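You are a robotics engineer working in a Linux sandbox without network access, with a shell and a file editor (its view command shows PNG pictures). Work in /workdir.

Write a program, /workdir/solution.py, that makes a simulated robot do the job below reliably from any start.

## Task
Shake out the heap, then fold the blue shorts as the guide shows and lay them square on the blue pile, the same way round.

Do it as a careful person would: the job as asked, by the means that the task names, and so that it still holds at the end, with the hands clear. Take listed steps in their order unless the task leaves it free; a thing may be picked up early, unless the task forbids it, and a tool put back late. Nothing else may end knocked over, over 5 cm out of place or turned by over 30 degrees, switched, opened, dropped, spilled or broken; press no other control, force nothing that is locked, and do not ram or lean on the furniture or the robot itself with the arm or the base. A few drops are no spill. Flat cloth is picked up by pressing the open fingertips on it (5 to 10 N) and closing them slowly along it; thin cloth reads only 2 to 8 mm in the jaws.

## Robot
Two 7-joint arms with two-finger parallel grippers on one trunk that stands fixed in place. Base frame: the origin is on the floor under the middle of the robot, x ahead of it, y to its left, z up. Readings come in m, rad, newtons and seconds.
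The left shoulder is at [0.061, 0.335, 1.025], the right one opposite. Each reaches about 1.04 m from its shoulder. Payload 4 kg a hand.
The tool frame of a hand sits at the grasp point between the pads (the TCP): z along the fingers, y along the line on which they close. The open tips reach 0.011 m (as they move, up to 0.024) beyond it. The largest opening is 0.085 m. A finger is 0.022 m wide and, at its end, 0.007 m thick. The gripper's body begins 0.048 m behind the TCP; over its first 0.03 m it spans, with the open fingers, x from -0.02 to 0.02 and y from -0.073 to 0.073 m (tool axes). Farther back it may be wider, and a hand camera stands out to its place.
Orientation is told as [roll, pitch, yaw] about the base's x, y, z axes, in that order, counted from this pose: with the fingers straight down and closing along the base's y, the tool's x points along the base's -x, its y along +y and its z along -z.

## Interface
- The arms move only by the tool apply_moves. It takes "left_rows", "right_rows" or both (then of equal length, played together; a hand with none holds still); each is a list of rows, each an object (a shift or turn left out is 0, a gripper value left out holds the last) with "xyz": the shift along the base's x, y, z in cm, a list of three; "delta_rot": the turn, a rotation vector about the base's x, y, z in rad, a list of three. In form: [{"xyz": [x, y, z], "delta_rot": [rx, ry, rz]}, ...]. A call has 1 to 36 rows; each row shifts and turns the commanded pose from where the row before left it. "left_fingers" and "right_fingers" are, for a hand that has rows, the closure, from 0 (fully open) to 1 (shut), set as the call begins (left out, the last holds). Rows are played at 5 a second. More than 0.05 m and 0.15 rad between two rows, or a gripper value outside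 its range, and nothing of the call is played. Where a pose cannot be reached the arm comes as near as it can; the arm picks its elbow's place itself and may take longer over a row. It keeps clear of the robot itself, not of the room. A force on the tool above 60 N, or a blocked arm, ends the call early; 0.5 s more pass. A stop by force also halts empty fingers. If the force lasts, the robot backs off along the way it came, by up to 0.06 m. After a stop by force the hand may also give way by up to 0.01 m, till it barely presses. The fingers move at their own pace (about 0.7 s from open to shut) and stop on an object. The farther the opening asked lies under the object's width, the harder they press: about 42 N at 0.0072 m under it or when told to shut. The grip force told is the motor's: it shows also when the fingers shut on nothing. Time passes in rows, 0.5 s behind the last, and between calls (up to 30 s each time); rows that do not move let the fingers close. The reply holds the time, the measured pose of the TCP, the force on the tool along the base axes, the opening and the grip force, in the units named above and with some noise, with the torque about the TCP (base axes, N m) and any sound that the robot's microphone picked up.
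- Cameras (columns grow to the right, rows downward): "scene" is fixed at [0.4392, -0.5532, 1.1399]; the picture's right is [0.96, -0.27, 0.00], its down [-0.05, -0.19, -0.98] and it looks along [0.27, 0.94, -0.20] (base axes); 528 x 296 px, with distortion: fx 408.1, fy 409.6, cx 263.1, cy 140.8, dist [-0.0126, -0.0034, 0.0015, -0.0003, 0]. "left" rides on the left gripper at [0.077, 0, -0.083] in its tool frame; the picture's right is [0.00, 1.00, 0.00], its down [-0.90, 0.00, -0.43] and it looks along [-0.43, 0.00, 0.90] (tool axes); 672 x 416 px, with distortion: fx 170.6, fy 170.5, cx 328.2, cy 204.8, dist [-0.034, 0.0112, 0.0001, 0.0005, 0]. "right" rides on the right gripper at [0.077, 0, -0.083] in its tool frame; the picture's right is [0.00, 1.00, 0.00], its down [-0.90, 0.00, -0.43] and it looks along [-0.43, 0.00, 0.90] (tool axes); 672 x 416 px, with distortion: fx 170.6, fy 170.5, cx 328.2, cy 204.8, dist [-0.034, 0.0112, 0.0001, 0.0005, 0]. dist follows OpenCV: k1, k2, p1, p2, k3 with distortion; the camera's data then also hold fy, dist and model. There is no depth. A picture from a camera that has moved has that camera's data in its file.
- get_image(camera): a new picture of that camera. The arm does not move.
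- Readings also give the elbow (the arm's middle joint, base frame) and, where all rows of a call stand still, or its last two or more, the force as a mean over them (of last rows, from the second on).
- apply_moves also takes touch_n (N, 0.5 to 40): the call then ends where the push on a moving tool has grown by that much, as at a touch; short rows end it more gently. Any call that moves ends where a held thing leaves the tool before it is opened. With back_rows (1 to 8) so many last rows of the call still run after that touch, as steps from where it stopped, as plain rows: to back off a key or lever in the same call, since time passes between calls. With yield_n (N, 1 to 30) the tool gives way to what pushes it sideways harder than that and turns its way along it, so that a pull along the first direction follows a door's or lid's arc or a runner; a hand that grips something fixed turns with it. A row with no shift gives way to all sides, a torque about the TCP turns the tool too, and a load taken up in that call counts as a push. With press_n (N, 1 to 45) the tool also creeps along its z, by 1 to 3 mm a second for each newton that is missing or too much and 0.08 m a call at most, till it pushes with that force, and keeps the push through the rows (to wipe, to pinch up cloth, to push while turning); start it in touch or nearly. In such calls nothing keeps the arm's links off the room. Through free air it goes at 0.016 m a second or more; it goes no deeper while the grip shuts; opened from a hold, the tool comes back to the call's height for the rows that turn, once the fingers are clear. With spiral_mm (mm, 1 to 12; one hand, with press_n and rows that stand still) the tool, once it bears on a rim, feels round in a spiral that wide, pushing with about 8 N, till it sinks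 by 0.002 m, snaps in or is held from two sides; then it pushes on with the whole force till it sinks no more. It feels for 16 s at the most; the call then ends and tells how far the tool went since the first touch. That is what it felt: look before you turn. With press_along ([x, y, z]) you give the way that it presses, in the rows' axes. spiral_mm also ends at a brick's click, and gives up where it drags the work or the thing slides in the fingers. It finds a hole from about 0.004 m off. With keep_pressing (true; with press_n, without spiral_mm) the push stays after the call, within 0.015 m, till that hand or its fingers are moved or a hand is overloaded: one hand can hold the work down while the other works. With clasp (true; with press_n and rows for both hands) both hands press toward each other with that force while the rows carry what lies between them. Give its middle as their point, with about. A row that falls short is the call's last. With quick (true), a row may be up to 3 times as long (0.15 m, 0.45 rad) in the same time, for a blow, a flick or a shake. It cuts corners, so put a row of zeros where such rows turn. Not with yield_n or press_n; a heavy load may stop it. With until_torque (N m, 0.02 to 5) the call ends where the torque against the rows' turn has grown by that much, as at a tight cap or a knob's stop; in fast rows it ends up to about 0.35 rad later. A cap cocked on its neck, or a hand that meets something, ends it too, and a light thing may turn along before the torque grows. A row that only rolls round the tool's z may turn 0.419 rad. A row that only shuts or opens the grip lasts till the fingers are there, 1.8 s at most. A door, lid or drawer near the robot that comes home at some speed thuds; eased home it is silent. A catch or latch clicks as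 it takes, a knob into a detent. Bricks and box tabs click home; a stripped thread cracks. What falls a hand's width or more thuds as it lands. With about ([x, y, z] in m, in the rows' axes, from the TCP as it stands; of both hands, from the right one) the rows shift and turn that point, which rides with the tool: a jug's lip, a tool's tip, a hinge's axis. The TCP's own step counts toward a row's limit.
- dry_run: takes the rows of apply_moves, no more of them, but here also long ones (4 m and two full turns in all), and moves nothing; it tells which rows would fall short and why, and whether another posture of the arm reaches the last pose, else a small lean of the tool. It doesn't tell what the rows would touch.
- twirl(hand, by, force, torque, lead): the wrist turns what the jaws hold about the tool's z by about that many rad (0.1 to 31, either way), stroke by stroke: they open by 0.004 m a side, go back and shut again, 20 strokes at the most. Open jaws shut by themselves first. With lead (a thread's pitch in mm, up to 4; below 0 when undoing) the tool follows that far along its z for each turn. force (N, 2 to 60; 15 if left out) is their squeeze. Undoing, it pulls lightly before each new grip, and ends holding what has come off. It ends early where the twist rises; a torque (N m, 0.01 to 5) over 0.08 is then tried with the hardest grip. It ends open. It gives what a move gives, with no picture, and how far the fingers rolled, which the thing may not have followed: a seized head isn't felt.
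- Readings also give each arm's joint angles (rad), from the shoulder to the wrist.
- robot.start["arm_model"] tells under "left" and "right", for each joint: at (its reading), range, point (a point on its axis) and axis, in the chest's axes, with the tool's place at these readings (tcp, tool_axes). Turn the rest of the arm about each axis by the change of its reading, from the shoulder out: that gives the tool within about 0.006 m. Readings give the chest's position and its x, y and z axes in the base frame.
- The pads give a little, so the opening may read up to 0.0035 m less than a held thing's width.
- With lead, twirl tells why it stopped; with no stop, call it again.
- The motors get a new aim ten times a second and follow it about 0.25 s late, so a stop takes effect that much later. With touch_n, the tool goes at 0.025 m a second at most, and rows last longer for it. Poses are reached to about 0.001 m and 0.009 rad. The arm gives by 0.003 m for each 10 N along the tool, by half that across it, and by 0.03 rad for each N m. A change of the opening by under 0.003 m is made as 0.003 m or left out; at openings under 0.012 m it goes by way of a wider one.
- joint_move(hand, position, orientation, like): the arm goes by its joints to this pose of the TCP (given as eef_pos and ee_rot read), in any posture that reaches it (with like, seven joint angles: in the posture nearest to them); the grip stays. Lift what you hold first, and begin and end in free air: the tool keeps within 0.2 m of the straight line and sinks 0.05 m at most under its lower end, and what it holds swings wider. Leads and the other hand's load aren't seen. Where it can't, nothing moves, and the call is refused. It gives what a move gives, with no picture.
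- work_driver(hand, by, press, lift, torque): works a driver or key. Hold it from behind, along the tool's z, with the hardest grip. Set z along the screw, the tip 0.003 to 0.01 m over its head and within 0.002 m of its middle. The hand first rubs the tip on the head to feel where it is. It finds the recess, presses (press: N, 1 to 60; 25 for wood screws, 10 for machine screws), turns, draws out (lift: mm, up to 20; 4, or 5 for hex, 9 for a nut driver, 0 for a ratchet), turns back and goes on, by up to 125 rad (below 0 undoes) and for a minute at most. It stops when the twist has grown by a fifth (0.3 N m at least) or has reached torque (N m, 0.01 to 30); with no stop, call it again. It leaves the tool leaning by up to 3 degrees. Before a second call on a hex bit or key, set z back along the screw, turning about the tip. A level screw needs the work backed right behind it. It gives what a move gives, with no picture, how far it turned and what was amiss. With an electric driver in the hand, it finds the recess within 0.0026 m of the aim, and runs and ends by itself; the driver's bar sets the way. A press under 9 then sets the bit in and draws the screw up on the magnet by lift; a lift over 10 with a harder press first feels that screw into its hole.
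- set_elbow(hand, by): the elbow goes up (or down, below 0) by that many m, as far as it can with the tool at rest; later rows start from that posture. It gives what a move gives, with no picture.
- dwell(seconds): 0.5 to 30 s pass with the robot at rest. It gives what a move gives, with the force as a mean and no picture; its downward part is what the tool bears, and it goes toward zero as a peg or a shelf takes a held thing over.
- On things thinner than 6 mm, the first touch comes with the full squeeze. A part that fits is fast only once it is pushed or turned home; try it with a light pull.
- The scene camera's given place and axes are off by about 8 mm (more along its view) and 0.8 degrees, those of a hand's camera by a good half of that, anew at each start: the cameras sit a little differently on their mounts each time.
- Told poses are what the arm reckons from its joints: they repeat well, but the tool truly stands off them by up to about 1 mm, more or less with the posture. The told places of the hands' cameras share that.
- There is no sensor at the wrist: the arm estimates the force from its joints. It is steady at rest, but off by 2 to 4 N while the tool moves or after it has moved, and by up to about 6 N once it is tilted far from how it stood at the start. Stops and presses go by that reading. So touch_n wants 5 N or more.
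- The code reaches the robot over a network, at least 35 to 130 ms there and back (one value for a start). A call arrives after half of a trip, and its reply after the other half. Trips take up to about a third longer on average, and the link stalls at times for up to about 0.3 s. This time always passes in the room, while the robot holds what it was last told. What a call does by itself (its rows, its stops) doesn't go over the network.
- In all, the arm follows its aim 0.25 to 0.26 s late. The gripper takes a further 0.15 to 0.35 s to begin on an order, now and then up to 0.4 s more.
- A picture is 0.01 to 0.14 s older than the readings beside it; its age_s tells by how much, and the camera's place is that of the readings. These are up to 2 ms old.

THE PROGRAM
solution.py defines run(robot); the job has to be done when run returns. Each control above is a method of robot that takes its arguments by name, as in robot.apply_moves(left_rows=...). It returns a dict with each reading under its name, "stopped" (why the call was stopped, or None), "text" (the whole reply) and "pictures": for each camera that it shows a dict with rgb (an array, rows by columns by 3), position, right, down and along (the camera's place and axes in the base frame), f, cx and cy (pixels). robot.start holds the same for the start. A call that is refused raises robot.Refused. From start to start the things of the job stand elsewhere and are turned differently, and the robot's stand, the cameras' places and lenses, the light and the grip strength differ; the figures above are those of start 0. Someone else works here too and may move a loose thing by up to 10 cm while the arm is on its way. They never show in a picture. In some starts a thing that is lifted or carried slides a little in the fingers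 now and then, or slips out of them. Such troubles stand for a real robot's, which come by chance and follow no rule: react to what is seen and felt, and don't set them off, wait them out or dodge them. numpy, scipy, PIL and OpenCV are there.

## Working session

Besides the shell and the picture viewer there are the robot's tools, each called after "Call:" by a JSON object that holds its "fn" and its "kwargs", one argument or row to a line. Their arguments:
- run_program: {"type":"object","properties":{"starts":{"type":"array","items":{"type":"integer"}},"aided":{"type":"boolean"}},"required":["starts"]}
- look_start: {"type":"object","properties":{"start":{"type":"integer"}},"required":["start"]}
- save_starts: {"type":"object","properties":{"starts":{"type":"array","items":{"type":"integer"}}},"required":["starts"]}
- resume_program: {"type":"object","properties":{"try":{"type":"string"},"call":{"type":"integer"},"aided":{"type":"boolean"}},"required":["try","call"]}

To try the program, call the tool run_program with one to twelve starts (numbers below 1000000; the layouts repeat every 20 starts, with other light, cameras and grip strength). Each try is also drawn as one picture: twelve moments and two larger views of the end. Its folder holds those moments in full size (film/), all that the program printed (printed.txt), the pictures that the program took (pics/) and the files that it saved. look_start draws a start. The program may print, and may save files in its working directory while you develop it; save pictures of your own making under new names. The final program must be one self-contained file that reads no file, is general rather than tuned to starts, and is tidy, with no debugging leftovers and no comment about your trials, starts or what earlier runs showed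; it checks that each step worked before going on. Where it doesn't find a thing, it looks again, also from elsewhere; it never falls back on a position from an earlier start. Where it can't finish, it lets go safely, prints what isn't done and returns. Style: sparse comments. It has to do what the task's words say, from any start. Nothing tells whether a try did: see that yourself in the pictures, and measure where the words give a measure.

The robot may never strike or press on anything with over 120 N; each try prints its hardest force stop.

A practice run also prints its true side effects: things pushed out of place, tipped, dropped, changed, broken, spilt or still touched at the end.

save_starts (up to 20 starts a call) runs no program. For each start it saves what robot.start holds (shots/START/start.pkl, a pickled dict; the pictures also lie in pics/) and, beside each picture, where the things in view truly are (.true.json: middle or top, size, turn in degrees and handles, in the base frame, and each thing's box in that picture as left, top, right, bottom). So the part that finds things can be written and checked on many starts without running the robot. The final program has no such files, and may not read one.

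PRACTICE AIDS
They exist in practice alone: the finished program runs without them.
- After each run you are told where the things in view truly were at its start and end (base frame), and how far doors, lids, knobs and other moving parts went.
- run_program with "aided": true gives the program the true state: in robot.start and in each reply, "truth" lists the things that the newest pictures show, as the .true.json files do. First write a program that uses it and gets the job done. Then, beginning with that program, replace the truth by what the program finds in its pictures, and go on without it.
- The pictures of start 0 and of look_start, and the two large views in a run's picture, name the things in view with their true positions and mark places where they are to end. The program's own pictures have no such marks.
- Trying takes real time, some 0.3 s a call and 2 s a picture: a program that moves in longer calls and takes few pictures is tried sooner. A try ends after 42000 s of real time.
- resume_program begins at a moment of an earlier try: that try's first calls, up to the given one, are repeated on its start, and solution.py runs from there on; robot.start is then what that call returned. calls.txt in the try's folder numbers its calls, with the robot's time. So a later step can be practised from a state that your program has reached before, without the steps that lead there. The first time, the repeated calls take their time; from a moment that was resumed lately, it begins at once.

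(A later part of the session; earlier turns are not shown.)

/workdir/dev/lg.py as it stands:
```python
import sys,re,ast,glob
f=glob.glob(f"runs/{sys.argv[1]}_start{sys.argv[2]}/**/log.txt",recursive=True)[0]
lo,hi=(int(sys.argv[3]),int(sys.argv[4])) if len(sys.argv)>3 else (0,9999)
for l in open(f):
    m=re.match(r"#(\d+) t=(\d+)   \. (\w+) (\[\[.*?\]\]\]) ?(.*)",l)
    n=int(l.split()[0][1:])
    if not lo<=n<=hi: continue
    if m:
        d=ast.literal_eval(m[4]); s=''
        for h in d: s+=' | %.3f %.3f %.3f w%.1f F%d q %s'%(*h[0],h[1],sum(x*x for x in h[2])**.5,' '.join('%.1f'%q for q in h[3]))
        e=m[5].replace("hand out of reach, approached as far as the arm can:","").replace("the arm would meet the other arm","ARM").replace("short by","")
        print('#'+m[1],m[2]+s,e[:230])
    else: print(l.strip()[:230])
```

```bash
cd /workdir && python3 dev/tv.py 011 '*:survey:0' 0.38,1.05,-0.82,-0.02 0.0018 4 && for s in 0 1 2 3 4 5 6 7 8 9 10 11; do echo "== $s"; grep -v "  \. " runs/011_start$s/log.txt | grep -A1 -E "survey|trailed|TROUBLE|span" | grep -v "^--" | head -14 | cut -c1-200; done
```

```text
== 0
#12 t=46 trailed p2 [0.65, 0.362] 0.0
#12 t=46     true [[0.609, 0.448, 0.736], [0.767, 0.7, 0.873], [0.804, 0.771, 0.905], [0.725, 0.539, 0.741]] [0.813, 0.69, 0.737] 0.31 0.966
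#17 t=60 TROUBLE stopped in row 12 (right hand): the held thing left the tool; the comm
#19 t=63 heap p3 left [0.454, 0.026]
#25 t=84 trailed p4 [0.568, 0.414] 0.0
#25 t=84     true [[0.818, 0.695, 0.904], [0.546, 0.421, 0.742], [0.766, 0.455, 0.745], [0.796, 0.611, 0.762]] [0.868, 0.606, 0.737] 0.3 0.968
#33 t=109 trailed p5 [0.58, -0.288] 0.0
#33 t=109     true [[0.604, -0.351, 0.736], [0.862, -0.673, 0.929], [0.719, -0.466, 0.736], [0.572, -0.282, 0.743]] [0.564, -0.432, 0.745] 0.34 0.94
#36 t=118 span p5 0.542
#36 t=118     true [[0.604, -0.35, 0.736], [0.862, -0.673, 0.929], [0.718, -0.466, 0.736], [0.573, -0.283, 0.738]] [0.568, -0.424, 0.743] 0.32 0.941
#42 t=133 survey p7 0.13
#42 t=133     true [[0.533, -0.318, 0.742], [0.867, -0.716, 0.772], [0.666, -0.361, 0.77], [0.87, -0.104, 0.756]] [0.779, -0.214, 0.741] 0.54 0.788
#42 t=133 TROUBLE the waistband does not show
#44 t=135 pile p8 [0.695, -0.014, 0.411] 0.837
== 1
#12 t=44 trailed p2 [0.672, 0.378] 0.0
#12 t=44     true [[0.633, 0.473, 0.737], [0.766, 0.689, 0.884], [0.822, 0.743, 0.884], [0.776, 0.461, 0.75]] [0.823, 0.633, 0.739] 0.27 0.956
#20 t=67 trailed p3 [0.584, -0.26] 0.0
#20 t=67     true [[0.837, -0.592, 0.877], [0.526, -0.332, 0.739], [0.721, -0.498, 0.736], [0.683, -0.642, 0.753]] [0.682, -0.513, 0.736] 0.31 0.945
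#23 t=74 span p3 0.563
#23 t=74     true [[0.836, -0.593, 0.877], [0.539, -0.316, 0.742], [0.721, -0.498, 0.736], [0.683, -0.642, 0.753]] [0.682, -0.513, 0.736] 0.3 0.945
#29 t=89 survey p5 0.126
#29 t=89     true [[0.757, -0.624, 0.774], [0.824, -0.103, 0.754], [0.696, -0.229, 0.737], [0.622, -0.585, 0.737]] [0.675, -0.409, 0.736] 0.52 0.787
#29 t=89 TROUBLE the waistband does not show
#31 t=91 pile p6 [0.64, -0.024, -0.03] 0.978
#32 t=91 survey p7 0.126
#32 t=91     true [[0.757, -0.624, 0.774], [0.824, -0.103, 0.754], [0.696, -0.229, 0.737], [0.622, -0.585, 0.737]] [0.675, -0.409, 0.736] 0.52 0.787
#36 t=105 TROUBLE stopped in row 14 (right hand): the held thing left the tool; the comm
#38 t=108 pile p8 [0.64, -0.024, -0.028] 0.804
== 2
#12 t=39 trailed p2 [0.626, 0.398] 0.0
#12 t=39     true [[0.627, 0.511, 0.736], [0.71, 0.723, 0.764], [0.762, 0.78, 0.852], [0.711, 0.551, 0.738]] [0.818, 0.674, 0.736] 0.32 0.959
#20 t=65 trailed p3 [0.62, -0.34] 0.0
#20 t=65     true [[0.837, -0.67, 0.82], [0.573, -0.396, 0.736], [0.717, -0.437, 0.736], [0.671, -0.665, 0.747]] [0.685, -0.488, 0.737] 0.35 0.946
#23 t=73 span p3 0.478
#23 t=73     true [[0.837, -0.671, 0.819], [0.578, -0.393, 0.744], [0.717, -0.437, 0.736], [0.671, -0.665, 0.747]] [0.685, -0.489, 0.737] 0.34 0.946
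#29 t=88 survey p5 0.143
#29 t=88     true [[0.752, -0.573, 0.751], [0.781, -0.125, 0.756], [0.601, -0.201, 0.736], [0.563, -0.553, 0.747]] [0.572, -0.373, 0.737] 0.59 0.785
#38 t=113 survey p7 0.208
#38 t=113     true [[0.926, -0.555, 0.75], [0.868, -0.038, 0.753], [0.435, -0.175, 0.746], [0.459, -0.539, 0.743]] [0.449, -0.36, 0.737] 0.89 0.772
#49 t=135 survey p10 0.109
#49 t=135     true [[0.57, -0.473, 0.736], [0.612, -0.544, 0.751], [0.888, -0.19, 0.746], [0.85, -0.217, 0.736]] [0.788, -0.085, 0.74] 0.46 0.775
== 3
#13 t=44 trailed p2 [0.626, 0.418] 0.0
#13 t=44     true [[0.678, 0.431, 0.737], [0.778, 0.733, 0.893], [0.823, 0.759, 0.918], [0.773, 0.505, 0.738]] [0.831, 0.682, 0.75] 0.31 0.968
#21 t=66 trailed p3 [0.632, -0.34] 0.0
#21 t=66     true [[0.889, -0.674, 0.898], [0.585, -0.391, 0.742], [0.743, -0.469, 0.736], [0.698, -0.679, 0.75]] [0.709, -0.494, 0.737] 0.34 0.956
#24 t=74 span p3 0.477
#24 t=74     true [[0.889, -0.675, 0.897], [0.593, -0.386, 0.739], [0.743, -0.47, 0.736], [0.698, -0.679, 0.751]] [0.709, -0.495, 0.737] 0.32 0.955
#30 t=90 survey p5 0.131
#30 t=90     true [[0.842, -0.64, 0.753], [0.757, -0.195, 0.774], [0.609, -0.222, 0.742], [0.596, -0.596, 0.747]] [0.603, -0.412, 0.737] 0.54 0.802
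#39 t=110 survey p7 0.191
#39 t=110     true [[0.887, -0.621, 0.736], [0.86, -0.2, 0.736], [0.465, -0.234, 0.74], [0.457, -0.607, 0.739]] [0.463, -0.424, 0.737] 0.84 0.784
#48 t=124 survey p9 0.202
#48 t=124     true [[0.911, -0.72, 0.752], [0.86, -0.2, 0.736], [0.472, -0.241, 0.741], [0.466, -0.616, 0.741]] [0.468, -0.428, 0.737] 0.87 0.784
#57 t=137 survey p11 0.191
#57 t=137     true [[0.951, -0.599, 0.75], [0.86, -0.2, 0.736], [0.471, -0.243, 0.742], [0.483, -0.623, 0.746]] [0.468, -0.43, 0.737] 0.83 0.784
== 4
#13 t=44 trailed p2 [0.772, 0.388] 0.0
#13 t=44     true [[0.775, 0.381, 0.757], [0.803, 0.725, 0.913], [0.803, 0.772, 0.932], [0.792, 0.587, 0.737]] [0.819, 0.731, 0.754] 0.24 0.97
#16 t=50 TROUBLE a hand did not get to the cloth
#20 t=68 trailed p3 [0.628, 0.426] 0.0
#20 t=68     true [[0.628, 0.431, 0.736], [0.792, 0.724, 0.907], [0.807, 0.769, 0.919], [0.783, 0.538, 0.749]] [0.818, 0.7, 0.75] 0.3 0.97
#28 t=92 trailed p4 [0.508, -0.266] 0.0
#28 t=92     true [[0.863, -0.673, 0.933], [0.495, -0.268, 0.747], [0.668, -0.207, 0.748], [0.645, -0.503, 0.736]] [0.748, -0.378, 0.737] 0.38 0.947
#31 t=99 span p4 0.57
#31 t=99     true [[0.863, -0.673, 0.932], [0.511, -0.278, 0.758], [0.661, -0.208, 0.745], [0.645, -0.503, 0.736]] [0.747, -0.377, 0.737] 0.37 0.947
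#37 t=114 survey p6 0.163
#37 t=114     true [[0.854, -0.7, 0.781], [0.869, -0.121, 0.769], [0.542, -0.228, 0.736], [0.513, -0.562, 0.737]] [0.581, -0.414, 0.736] 0.67 0.796
#46 t=135 survey p8 0.183
#46 t=135     true [[0.899, -0.624, 0.751], [0.833, -0.117, 0.738], [0.494, -0.25, 0.736], [0.459, -0.6, 0.738]] [0.502, -0.418, 0.736] 0.77 0.784
#46 t=135 TROUBLE the shorts do not lie open
== 5
#12 t=44 trailed p2 [0.63, 0.406] 0.0
#12 t=44     true [[0.63, 0.516, 0.736], [0.792, 0.67, 0.871], [0.783, 0.77, 0.892], [0.731, 0.56, 0.747]] [0.82, 0.687, 0.736] 0.3 0.968
#20 t=72 trailed p3 [0.628, -0.328] 0.0
#20 t=72     true [[0.844, -0.698, 0.821], [0.647, -0.427, 0.736], [0.784, -0.404, 0.736], [0.736, -0.651, 0.741]] [0.743, -0.478, 0.737] 0.32 0.946
#23 t=78 span p3 0.483
#23 t=78     true [[0.844, -0.698, 0.821], [0.644, -0.423, 0.736], [0.785, -0.405, 0.736], [0.736, -0.651, 0.741]] [0.743, -0.478, 0.737] 0.3 0.946
#29 t=95 survey p5 0.139
#29 t=95     true [[0.755, -0.591, 0.753], [0.821, -0.085, 0.75], [0.707, -0.216, 0.737], [0.592, -0.542, 0.747]] [0.613, -0.356, 0.736] 0.55 0.79
#38 t=122 survey p7 0.199
#38 t=122     true [[0.924, -0.543, 0.749], [0.838, -0.079, 0.765], [0.526, -0.196, 0.737], [0.468, -0.548, 0.738]] [0.481, -0.363, 0.736] 0.82 0.785
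#47 t=134 survey p9 0.194
#47 t=134     true [[0.924, -0.544, 0.749], [0.789, -0.03, 0.769], [0.526, -0.196, 0.737], [0.469, -0.545, 0.738]] [0.479, -0.36, 0.736] 0.81 0.787
#56 t=147 survey p11 0.203
#56 t=147     true [[0.924, -0.544, 0.749], [0.839, -0.066, 0.758], [0.529, -0.197, 0.736], [0.469, -0.545, 0.738]] [0.478, -0.36, 0.736] 0.83 0.773
== 6
#12 t=41 trailed p2 [0.744, 0.394] 0.0
#12 t=41     true [[0.749, 0.509, 0.736], [0.781, 0.731, 0.882], [0.859, 0.696, 0.885], [0.693, 0.449, 0.771]] [0.804, 0.571, 0.774] 0.23 0.966
#15 t=47 TROUBLE a hand did not get to the cloth
#19 t=64 trailed p3 [0.714, 0.404] 0.0
#19 t=64     true [[0.747, 0.467, 0.736], [0.776, 0.726, 0.869], [0.865, 0.689, 0.869], [0.659, 0.464, 0.762]] [0.785, 0.581, 0.763] 0.26 0.964
#27 t=90 trailed p4 [0.666, -0.338] 0.0
#27 t=90     true [[0.872, -0.676, 0.837], [0.669, -0.424, 0.736], [0.659, -0.342, 0.745], [0.765, -0.677, 0.755]] [0.713, -0.516, 0.738] 0.29 0.95
#30 t=99 span p4 0.459
#30 t=99     true [[0.872, -0.675, 0.837], [0.669, -0.424, 0.736], [0.667, -0.344, 0.747], [0.765, -0.677, 0.754]] [0.711, -0.515, 0.74] 0.28 0.95
#36 t=116 survey p6 0.14
#36 t=116     true [[0.783, -0.628, 0.757], [0.501, -0.311, 0.746], [0.84, -0.173, 0.77], [0.701, -0.481, 0.772]] [0.756, -0.332, 0.741] 0.57 0.801
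#36 t=116 TROUBLE the waistband does not show
#38 t=118 pile p7 [0.681, -0.016, 0.138] 0.946
#39 t=118 survey p8 0.14
== 7
#12 t=44 trailed p2 [0.602, 0.406] 0.0
#12 t=44     true [[0.597, 0.42, 0.736], [0.78, 0.657, 0.887], [0.765, 0.765, 0.913], [0.72, 0.571, 0.736]] [0.794, 0.725, 0.737] 0.29 0.97
#20 t=66 trailed p3 [0.676, -0.266] 0.0
#20 t=66     true [[0.864, -0.673, 0.921], [0.58, -0.37, 0.736], [0.681, -0.316, 0.745], [0.691, -0.518, 0.741]] [0.807, -0.45, 0.736] 0.35 0.949
#23 t=73 span p3 0.514
#23 t=73     true [[0.864, -0.673, 0.921], [0.579, -0.368, 0.736], [0.694, -0.315, 0.742], [0.691, -0.519, 0.741]] [0.807, -0.451, 0.736] 0.34 0.949
#29 t=87 survey p5 0.125
#29 t=87     true [[0.836, -0.623, 0.767], [0.686, -0.092, 0.785], [0.744, -0.095, 0.773], [0.687, -0.41, 0.742]] [0.658, -0.25, 0.737] 0.52 0.795
#29 t=87 TROUBLE the waistband does not show
#31 t=88 pile p6 [0.678, 0.026, -0.086] 0.957
#32 t=88 survey p7 0.125
#32 t=88     true [[0.836, -0.623, 0.767], [0.686, -0.092, 0.785], [0.744, -0.095, 0.773], [0.687, -0.41, 0.742]] [0.658, -0.25, 0.737] 0.52 0.795
#39 t=110 trailed p8 [0.638, -0.364] 0.0
#39 t=110     true [[0.644, -0.498, 0.737], [0.859, -0.605, 0.736], [0.86, -0.596, 0.757], [0.622, -0.351, 0.754]] [0.725, -0.468, 0.774] 0.22 0.953
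== 8
#12 t=43 trailed p2 [0.68, 0.378] 0.0
#12 t=43     true [[0.709, 0.519, 0.737], [0.791, 0.726, 0.893], [0.846, 0.715, 0.873], [0.762, 0.425, 0.747]] [0.821, 0.578, 0.752] 0.21 0.957
#20 t=65 trailed p3 [0.718, -0.336] 0.0
#20 t=65     true [[0.787, -0.667, 0.743], [0.705, -0.389, 0.736], [0.784, -0.419, 0.744], [0.869, -0.724, 0.865]] [0.858, -0.596, 0.742] 0.35 0.952
#23 t=71 span p3 0.436
#23 t=71     true [[0.787, -0.669, 0.743], [0.733, -0.396, 0.736], [0.785, -0.421, 0.744], [0.869, -0.725, 0.865]] [0.86, -0.598, 0.741] 0.34 0.952
#29 t=86 survey p5 0.122
#29 t=86     true [[0.618, -0.623, 0.74], [0.8, -0.131, 0.737], [0.643, -0.276, 0.744], [0.809, -0.616, 0.743]] [0.724, -0.451, 0.736] 0.5 0.794
#29 t=86 TROUBLE the waistband does not show
#31 t=88 pile p6 [0.671, 0.037, 0.016] 1.0
#32 t=88 survey p7 0.122
#32 t=88     true [[0.618, -0.623, 0.74], [0.8, -0.131, 0.737], [0.643, -0.276, 0.744], [0.809, -0.616, 0.743]] [0.724, -0.451, 0.736] 0.5 0.794
#39 t=111 trailed p8 [0.666, -0.26] 0.0
#39 t=111     true [[0.658, -0.363, 0.737], [0.888, -0.63, 0.872], [0.899, -0.603, 0.744], [0.686, -0.389, 0.743]] [0.744, -0.5, 0.743] 0.29 0.969
== 9
#12 t=45 trailed p2 [0.614, 0.384] 0.0
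#12 t=45     true [[0.693, 0.467, 0.736], [0.696, 0.737, 0.784], [0.804, 0.761, 0.867], [0.726, 0.494, 0.746]] [0.815, 0.635, 0.736] 0.29 0.968
#20 t=67 trailed p3 [0.606, -0.382] 0.0
#20 t=67     true [[0.865, -0.689, 0.855], [0.61, -0.447, 0.736], [0.851, -0.369, 0.738], [0.806, -0.677, 0.742]] [0.799, -0.505, 0.737] 0.34 0.966
#23 t=73 span p3 0.46
#23 t=73     true [[0.866, -0.689, 0.855], [0.622, -0.445, 0.736], [0.851, -0.368, 0.74], [0.806, -0.677, 0.742]] [0.8, -0.505, 0.737] 0.33 0.966
#29 t=89 survey p5 0.134
#29 t=89     true [[0.819, -0.6, 0.76], [0.786, -0.203, 0.759], [0.602, -0.26, 0.743], [0.641, -0.629, 0.749]] [0.621, -0.449, 0.737] 0.54 0.795
#38 t=109 survey p7 0.183
#38 t=109     true [[0.779, -0.538, 0.737], [0.866, -0.247, 0.736], [0.469, -0.231, 0.744], [0.468, -0.61, 0.737]] [0.461, -0.423, 0.737] 0.77 0.773
#47 t=127 survey p9 0.191
#47 t=127     true [[0.794, -0.621, 0.737], [0.879, -0.266, 0.736], [0.506, -0.252, 0.744], [0.465, -0.61, 0.738]] [0.477, -0.429, 0.737] 0.79 0.774
#56 t=144 survey p11 0.189
#56 t=144     true [[0.786, -0.662, 0.737], [0.9, -0.311, 0.736], [0.538, -0.263, 0.745], [0.459, -0.612, 0.737]] [0.492, -0.434, 0.737] 0.77 0.774
== 10
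#12 t=40 trailed p2 [0.604, 0.334] 0.0
#12 t=40     true [[0.607, 0.356, 0.736], [0.724, 0.715, 0.857], [0.8, 0.761, 0.868], [0.709, 0.51, 0.736]] [0.809, 0.652, 0.736] 0.33 0.959
#19 t=62 trailed p3 [0.53, -0.282] 0.0
#19 t=62     true [[0.881, -0.677, 0.91], [0.524, -0.289, 0.744], [0.623, -0.282, 0.744], [0.645, -0.479, 0.737]] [0.735, -0.432, 0.736] 0.38 0.944
#22 t=69 span p3 0.57
#22 t=69     true [[0.88, -0.678, 0.911], [0.535, -0.295, 0.749], [0.622, -0.282, 0.743], [0.645, -0.479, 0.737]] [0.735, -0.432, 0.736] 0.37 0.945
#28 t=85 survey p5 0.17
#28 t=85     true [[0.882, -0.704, 0.766], [0.867, -0.113, 0.761], [0.549, -0.245, 0.736], [0.521, -0.599, 0.739]] [0.591, -0.429, 0.736] 0.68 0.785
#37 t=105 survey p7 0.185
#37 t=105     true [[0.892, -0.591, 0.763], [0.847, -0.12, 0.741], [0.484, -0.231, 0.736], [0.49, -0.586, 0.736]] [0.543, -0.412, 0.736] 0.78 0.783
#46 t=123 survey p9 0.195
#46 t=123     true [[0.888, -0.653, 0.76], [0.847, -0.12, 0.741], [0.484, -0.231, 0.736], [0.49, -0.586, 0.736]] [0.543, -0.413, 0.736] 0.82 0.783
#55 t=137 survey p11 0.195
#55 t=137     true [[0.888, -0.653, 0.76], [0.955, -0.242, 0.742], [0.562, -0.221, 0.736], [0.498, -0.569, 0.736]] [0.592, -0.41, 0.736] 0.79 0.779
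== 11
#12 t=41 trailed p2 [0.732, 0.402] 0.0
#12 t=41     true [[0.685, 0.498, 0.736], [0.802, 0.749, 0.902], [0.847, 0.651, 0.896], [0.652, 0.509, 0.785]] [0.762, 0.597, 0.767] 0.23 0.972
#14 t=50 TROUBLE a hand did not get to the cloth
#18 t=67 trailed p3 [0.722, 0.392] 0.0
#18 t=67     true [[0.68, 0.49, 0.736], [0.803, 0.751, 0.895], [0.84, 0.647, 0.891], [0.645, 0.507, 0.783]] [0.757, 0.599, 0.763] 0.24 0.969
#26 t=93 trailed p4 [0.582, -0.21] 0.0
#26 t=93     true [[0.913, -0.62, 0.748], [0.578, -0.216, 0.749], [0.652, -0.403, 0.746], [0.777, -0.669, 0.781]] [0.727, -0.567, 0.736] 0.33 0.937
#29 t=102 span p4 0.57
#29 t=102     true [[0.913, -0.62, 0.748], [0.586, -0.229, 0.756], [0.652, -0.403, 0.746], [0.777, -0.669, 0.781]] [0.727, -0.567, 0.736] 0.33 0.937
#35 t=118 survey p6 0.125
#35 t=118     true [[0.612, -0.707, 0.747], [0.88, -0.114, 0.753], [0.566, -0.355, 0.746], [0.682, -0.697, 0.778]] [0.608, -0.541, 0.738] 0.52 0.792
#35 t=118 TROUBLE the waistband does not show
#37 t=120 pile p7 [0.678, 0.0, -0.064] 1.0
#38 t=120 survey p8 0.126
```

View /workdir/v/b.png

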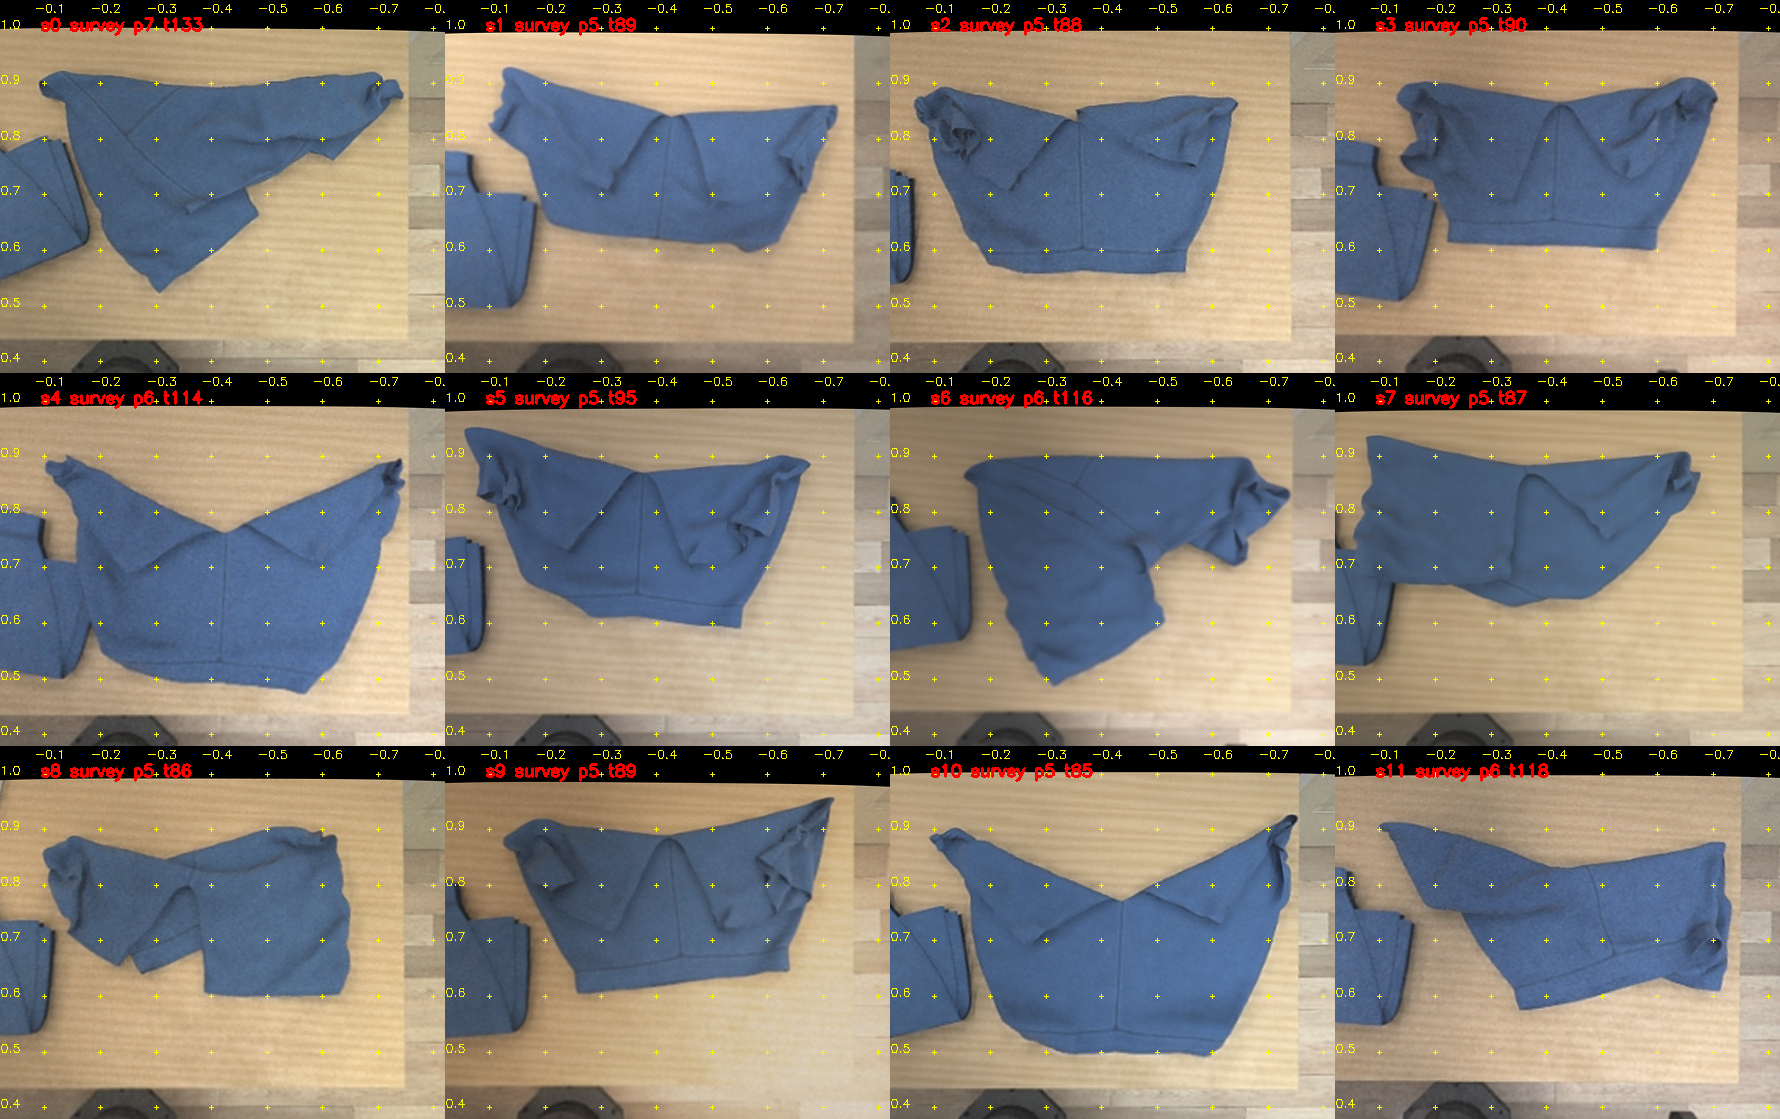

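```bash
cd /workdir && python3 dev/lg.py 011 2 38 62 | cut -c1-260; echo; grep -n "fold2\|fold1" runs/011_start8/log.txt runs/011_start10/log.txt | cut -c1-220; tail -22 runs/011_start2/calls.txt | cut -c1-150; ls runs/011_start2
```

```text
#38 t=113 survey p7 0.208
#38 t=113     true [[0.926, -0.555, 0.75], [0.868, -0.038, 0.753], [0.435, -0.175, 0.746], [0.459, -0.539, 0.743]] [0.449, -0.36, 0.737] 0.89 0.772
#38 t=113 hems p7 [0.45, -0.352, 0.126] [[0.439, -0.169], [0.464, -0.534]] [[0.248, -0.002], [0.43, 0.011], [0.418, -0.01]] [[0.456, 0.264], [0.446, -0.25]]
#38 t=113     true [[0.926, -0.555, 0.75], [0.868, -0.038, 0.753], [0.435, -0.175, 0.746], [0.459, -0.539, 0.743]] [0.449, -0.36, 0.737] 0.89 0.772
#38 t=113 fold1 p7 {'left': [0.47, -0.35], 'right': [0.851, -0.301]} {'left': 0.045, 'right': 0.065} [[-0.831, 0.51], [0.143, 0.323]]
#38 t=113     true [[0.926, -0.555, 0.75], [0.868, -0.038, 0.753], [0.435, -0.175, 0.746], [0.459, -0.539, 0.743]] [0.449, -0.36, 0.737] 0.89 0.772
#39 117 | 0.467 -0.345 0.762 w44.9 F2 q 1.2 1.1 0.1 1.3 0.6 0.1 -0.8 | 0.846 -0.302 0.764 w65.3 F2 q 0.0 1.1 0.1 1.1 -0.4 0.4 0.4 
#40 118 | 0.467 -0.346 0.761 w44.9 F3 q 1.2 1.1 0.2 1.3 0.6 0.1 -0.8 | 0.846 -0.301 0.758 w65.3 F2 q 0.0 1.1 0.1 1.1 -0.4 0.4 0.4 
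#41 121 | 0.470 -0.345 0.763 w4.4 F7 q 1.2 1.1 0.2 1.3 0.6 0.1 -0.8 | 0.847 -0.301 0.763 w3.6 F7 q 0.0 1.1 0.1 1.1 -0.4 0.4 0.4 
#42 125 | 0.610 -0.171 1.128 w4.4 F3 q 0.4 0.7 -0.7 0.9 0.5 1.1 0.7 | 0.768 -0.521 1.126 w3.2 F4 q -0.1 0.7 0.6 0.7 -0.4 1.3 -0.7 
#43 t=125 hang1 p8
#43 t=125     true [[0.762, -0.573, 0.858], [0.804, -0.546, 0.864], [0.62, -0.136, 0.952], [0.581, -0.16, 0.945]] [0.621, -0.161, 1.099] 0.14 1.13
#44 129 | 0.761 -0.093 0.787 w4.4 F5 q 0.2 1.3 -0.8 0.8 0.8 0.7 1.6 | 0.475 -0.337 0.783 w3.2 F2 q 0.8 0.7 0.8 2.2 -0.7 0.2 -2.0 
#45 130 | 0.762 -0.092 0.788 w35.2 F3 q 0.2 1.3 -0.8 0.8 0.8 0.7 1.6 | 0.475 -0.338 0.783 w35.2 F1 q 0.8 0.7 0.8 2.2 -0.7 0.2 -2.0 
#46 132 | 0.754 -0.083 0.899 w35.2 F1 q 0.2 1.1 -0.9 0.8 0.7 0.9 1.7 | 0.468 -0.331 0.896 w35.2 F1 q 1.1 0.6 1.2 2.1 -0.5 0.6 -2.1 
#47 135 | 0.540 0.112 1.161 w85.2 F1 q 0.9 0.5 0.9 1.0 -0.3 1.6 -0.2 | 0.541 -0.419 1.159 w85.2 F1 q -0.2 0.3 -0.0 1.2 -0.0 1.5 0.2 
#48 t=135 pile p9 [0.671, 0.081, 0.117] 1.0
#48 t=135     true [[[0.668, 0.08, 0.759], -83.0], [[0.659, 0.079, 0.743], -84.0]]
#49 t=135 survey p10 0.109
#49 t=135     true [[0.57, -0.473, 0.736], [0.612, -0.544, 0.751], [0.888, -0.19, 0.746], [0.85, -0.217, 0.736]] [0.788, -0.085, 0.74] 0.46 0.775
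#49 t=135 fold2 p10 [0.783, -0.088, 3.842] [0.771, -0.255, 6.843] [[0.58, -0.211], [0.728, -0.447]] 0.027
#49 t=135     true [[0.57, -0.473, 0.736], [0.612, -0.544, 0.751], [0.888, -0.19, 0.746], [0.85, -0.217, 0.736]] [0.788, -0.085, 0.74] 0.46 0.775
#50 138 | 0.591 -0.230 0.764 w40.4 F3 q 0.9 1.3 0.4 0.6 -0.5 1.1 0.4 | 0.715 -0.426 0.763 w40.4 F4 q -0.1 1.1 0.2 0.9 -0.2 1.1 -0.8 
#51 139 | 0.591 -0.230 0.763 w40.4 F5 q 0.9 1.3 0.4 0.6 -0.5 1.1 0.4 | 0.715 -0.426 0.762 w40.4 F6 q -0.1 1.1 0.2 0.9 -0.2 1.1 -0.8 
#52 144 | 0.593 -0.231 0.765 w5.2 F7 q 0.9 1.3 0.4 0.6 -0.5 1.1 0.4 | 0.715 -0.425 0.763 w3.6 F7 q -0.1 1.1 0.2 0.9 -0.2 1.1 -0.8 
#53 148 | 0.747 0.209 1.110 w4.4 F5 q 0.4 0.7 0.5 0.7 -0.3 1.4 1.4 | 0.771 -0.025 1.112 w2.0 F4 q 0.5 0.7 0.3 0.7 -0.1 1.1 -1.8 
#54 t=148 hang2 p11
#54 t=148     true [[0.697, 0.24, 0.768], [0.792, -0.052, 0.937], [0.85, 0.102, 0.832], [0.805, 0.249, 0.778]] [0.866, 0.259, 0.872] 0.16 1.103
#55 152 | 0.527 0.183 0.804 w4.4 F4 q 1.0 0.8 0.5 2.3 -0.4 -0.5 1.2 | 0.553 -0.051 0.803 w2.0 F4 q 1.1 0.8 0.6 2.1 -0.2 -0.3 -2.1 
#56 t=152 laid2 p12
#56 t=152     true [[0.686, 0.175, 0.768], [0.72, -0.063, 0.777], [0.823, 0.094, 0.782], [0.734, 0.221, 0.769]] [0.777, 0.251, 0.801] 0.33 0.824
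#57 154 | 0.525 0.184 0.802 w29.6 F2 q 0.9 0.8 0.5 2.3 -0.4 -0.5 1.2 | 0.552 -0.053 0.801 w30.0 F1 q 1.1 0.8 0.6 2.1 -0.2 -0.3 -2.1 
#58 155 | 0.508 0.182 0.910 w29.6 F3 q 1.3 0.5 0.9 2.3 -0.5 -0.1 1.4 | 0.535 -0.055 0.910 w30.0 F1 q 1.3 0.6 0.8 2.1 -0.3 -0.0 -1.9 
#59 159 | 0.540 0.451 1.160 w85.2 F3 q 0.4 0.4 1.2 1.2 -0.5 1.6 0.7 | 0.540 0.081 1.159 w85.2 F1 q 0.8 0.8 0.2 0.2 -0.1 1.9 -0.7 
#61 t=159 placed p14
#61 t=159     true [[0.686, 0.175, 0.768], [0.72, -0.063, 0.778], [0.824, 0.093, 0.78], [0.734, 0.221, 0.77]] [0.779, 0.251, 0.8] 0.34 0.823

runs/011_start8/log.txt:94:#66 t=177 fold1 p14 {'left': [0.478, -0.382], 'right': [0.875, -0.374]} {'left': 0.045, 'right': 0.073} [[-0.843, 0.522], [0.002, 0.323]]
runs/011_start8/log.txt:110:#77 t=202 fold2 p17 [0.783, -0.121, 3.842] [0.739, -0.325, 6.843] [[0.561, -0.304], [0.689, -0.508]] 0.031
runs/011_start10/log.txt:105:#73 t=172 fold1 p15 {'left': [0.522, -0.405], 'right': [0.86, -0.43]} {'left': 0.045, 'right': 0.057} [[-1.563, 0.6], [-0.068, 0.311]]
runs/011_start10/log.txt:121:#84 t=196 fold2 p18 [0.786, -0.176, 3.842] [0.781, -0.368, 6.883] [[0.592, -0.337], [0.744, -0.559]] 0.026
40 117.7 s apply_moves
41 121.1 s apply_moves
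42 124.8 s apply_moves
43 124.8 s get_image
44 128.9 s apply_moves
45 130.3 s apply_moves
46 131.8 s apply_moves
47 135.0 s apply_moves
48 135.1 s get_image
49 135.3 s get_image
50 137.7 s apply_moves
51 138.7 s apply_moves
52 144.3 s apply_moves
53 148.1 s apply_moves
54 148.2 s get_image
55 152.4 s apply_moves
56 152.5 s get_image
57 153.9 s apply_moves
58 155.4 s apply_moves
59 158.9 s apply_moves
60 158.9 s get_image
61 159.1 s get_image
calls.txt
film
film.png
log.txt
pics
printed.txt
solution.py
```

```bash
cd /workdir && python3 dev/tv.py 011 '2:hems:-1,2:fold2,8:hems:-1,8:fold2,10:hems:-1,10:fold2' 0.38,1.02,-0.76,-0.02 0.0012 3; cat shots/2/pics/*right*.true.json | head -80
```

```text
{"time_s": 0.0, "things": [{"name": "blue shorts", "centre": [0.641, 0.435, 0.767], "corners": [[0.516, 0.557, 0.746], [0.598, 0.277, 0.743], [0.775, 0.392, 0.756], [0.75, 0.502, 0.766]], "top_z": 0.844, "own_corners": [[0.62, 0.484, 0.736], [0.604, 0.354, 0.736], [0.617, 0.365, 0.763], [0.591, 0.42, 0.737]], "lies_open": 0.21, "neck": [0.672, 0.358, 0.803], "box": [419, 216, 538, 295]}, {"name": "folded blue shorts", "centre": [0.668, 0.08, 0.759], "size": [0.317, 0.278, 0.016], "yaw": -83.0, "tilt": 0, "foot_top_z": [0.751, 0.767], "box": [296, 221, 406, 297]}, {"name": "folded blue shorts", "centre": [0.659, 0.079, 0.743], "size": [0.317, 0.278, 0.016], "yaw": -84.0, "tilt": 0, "foot_top_z": [0.732, 0.753], "box": [300, 219, 405, 231]}]}
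```

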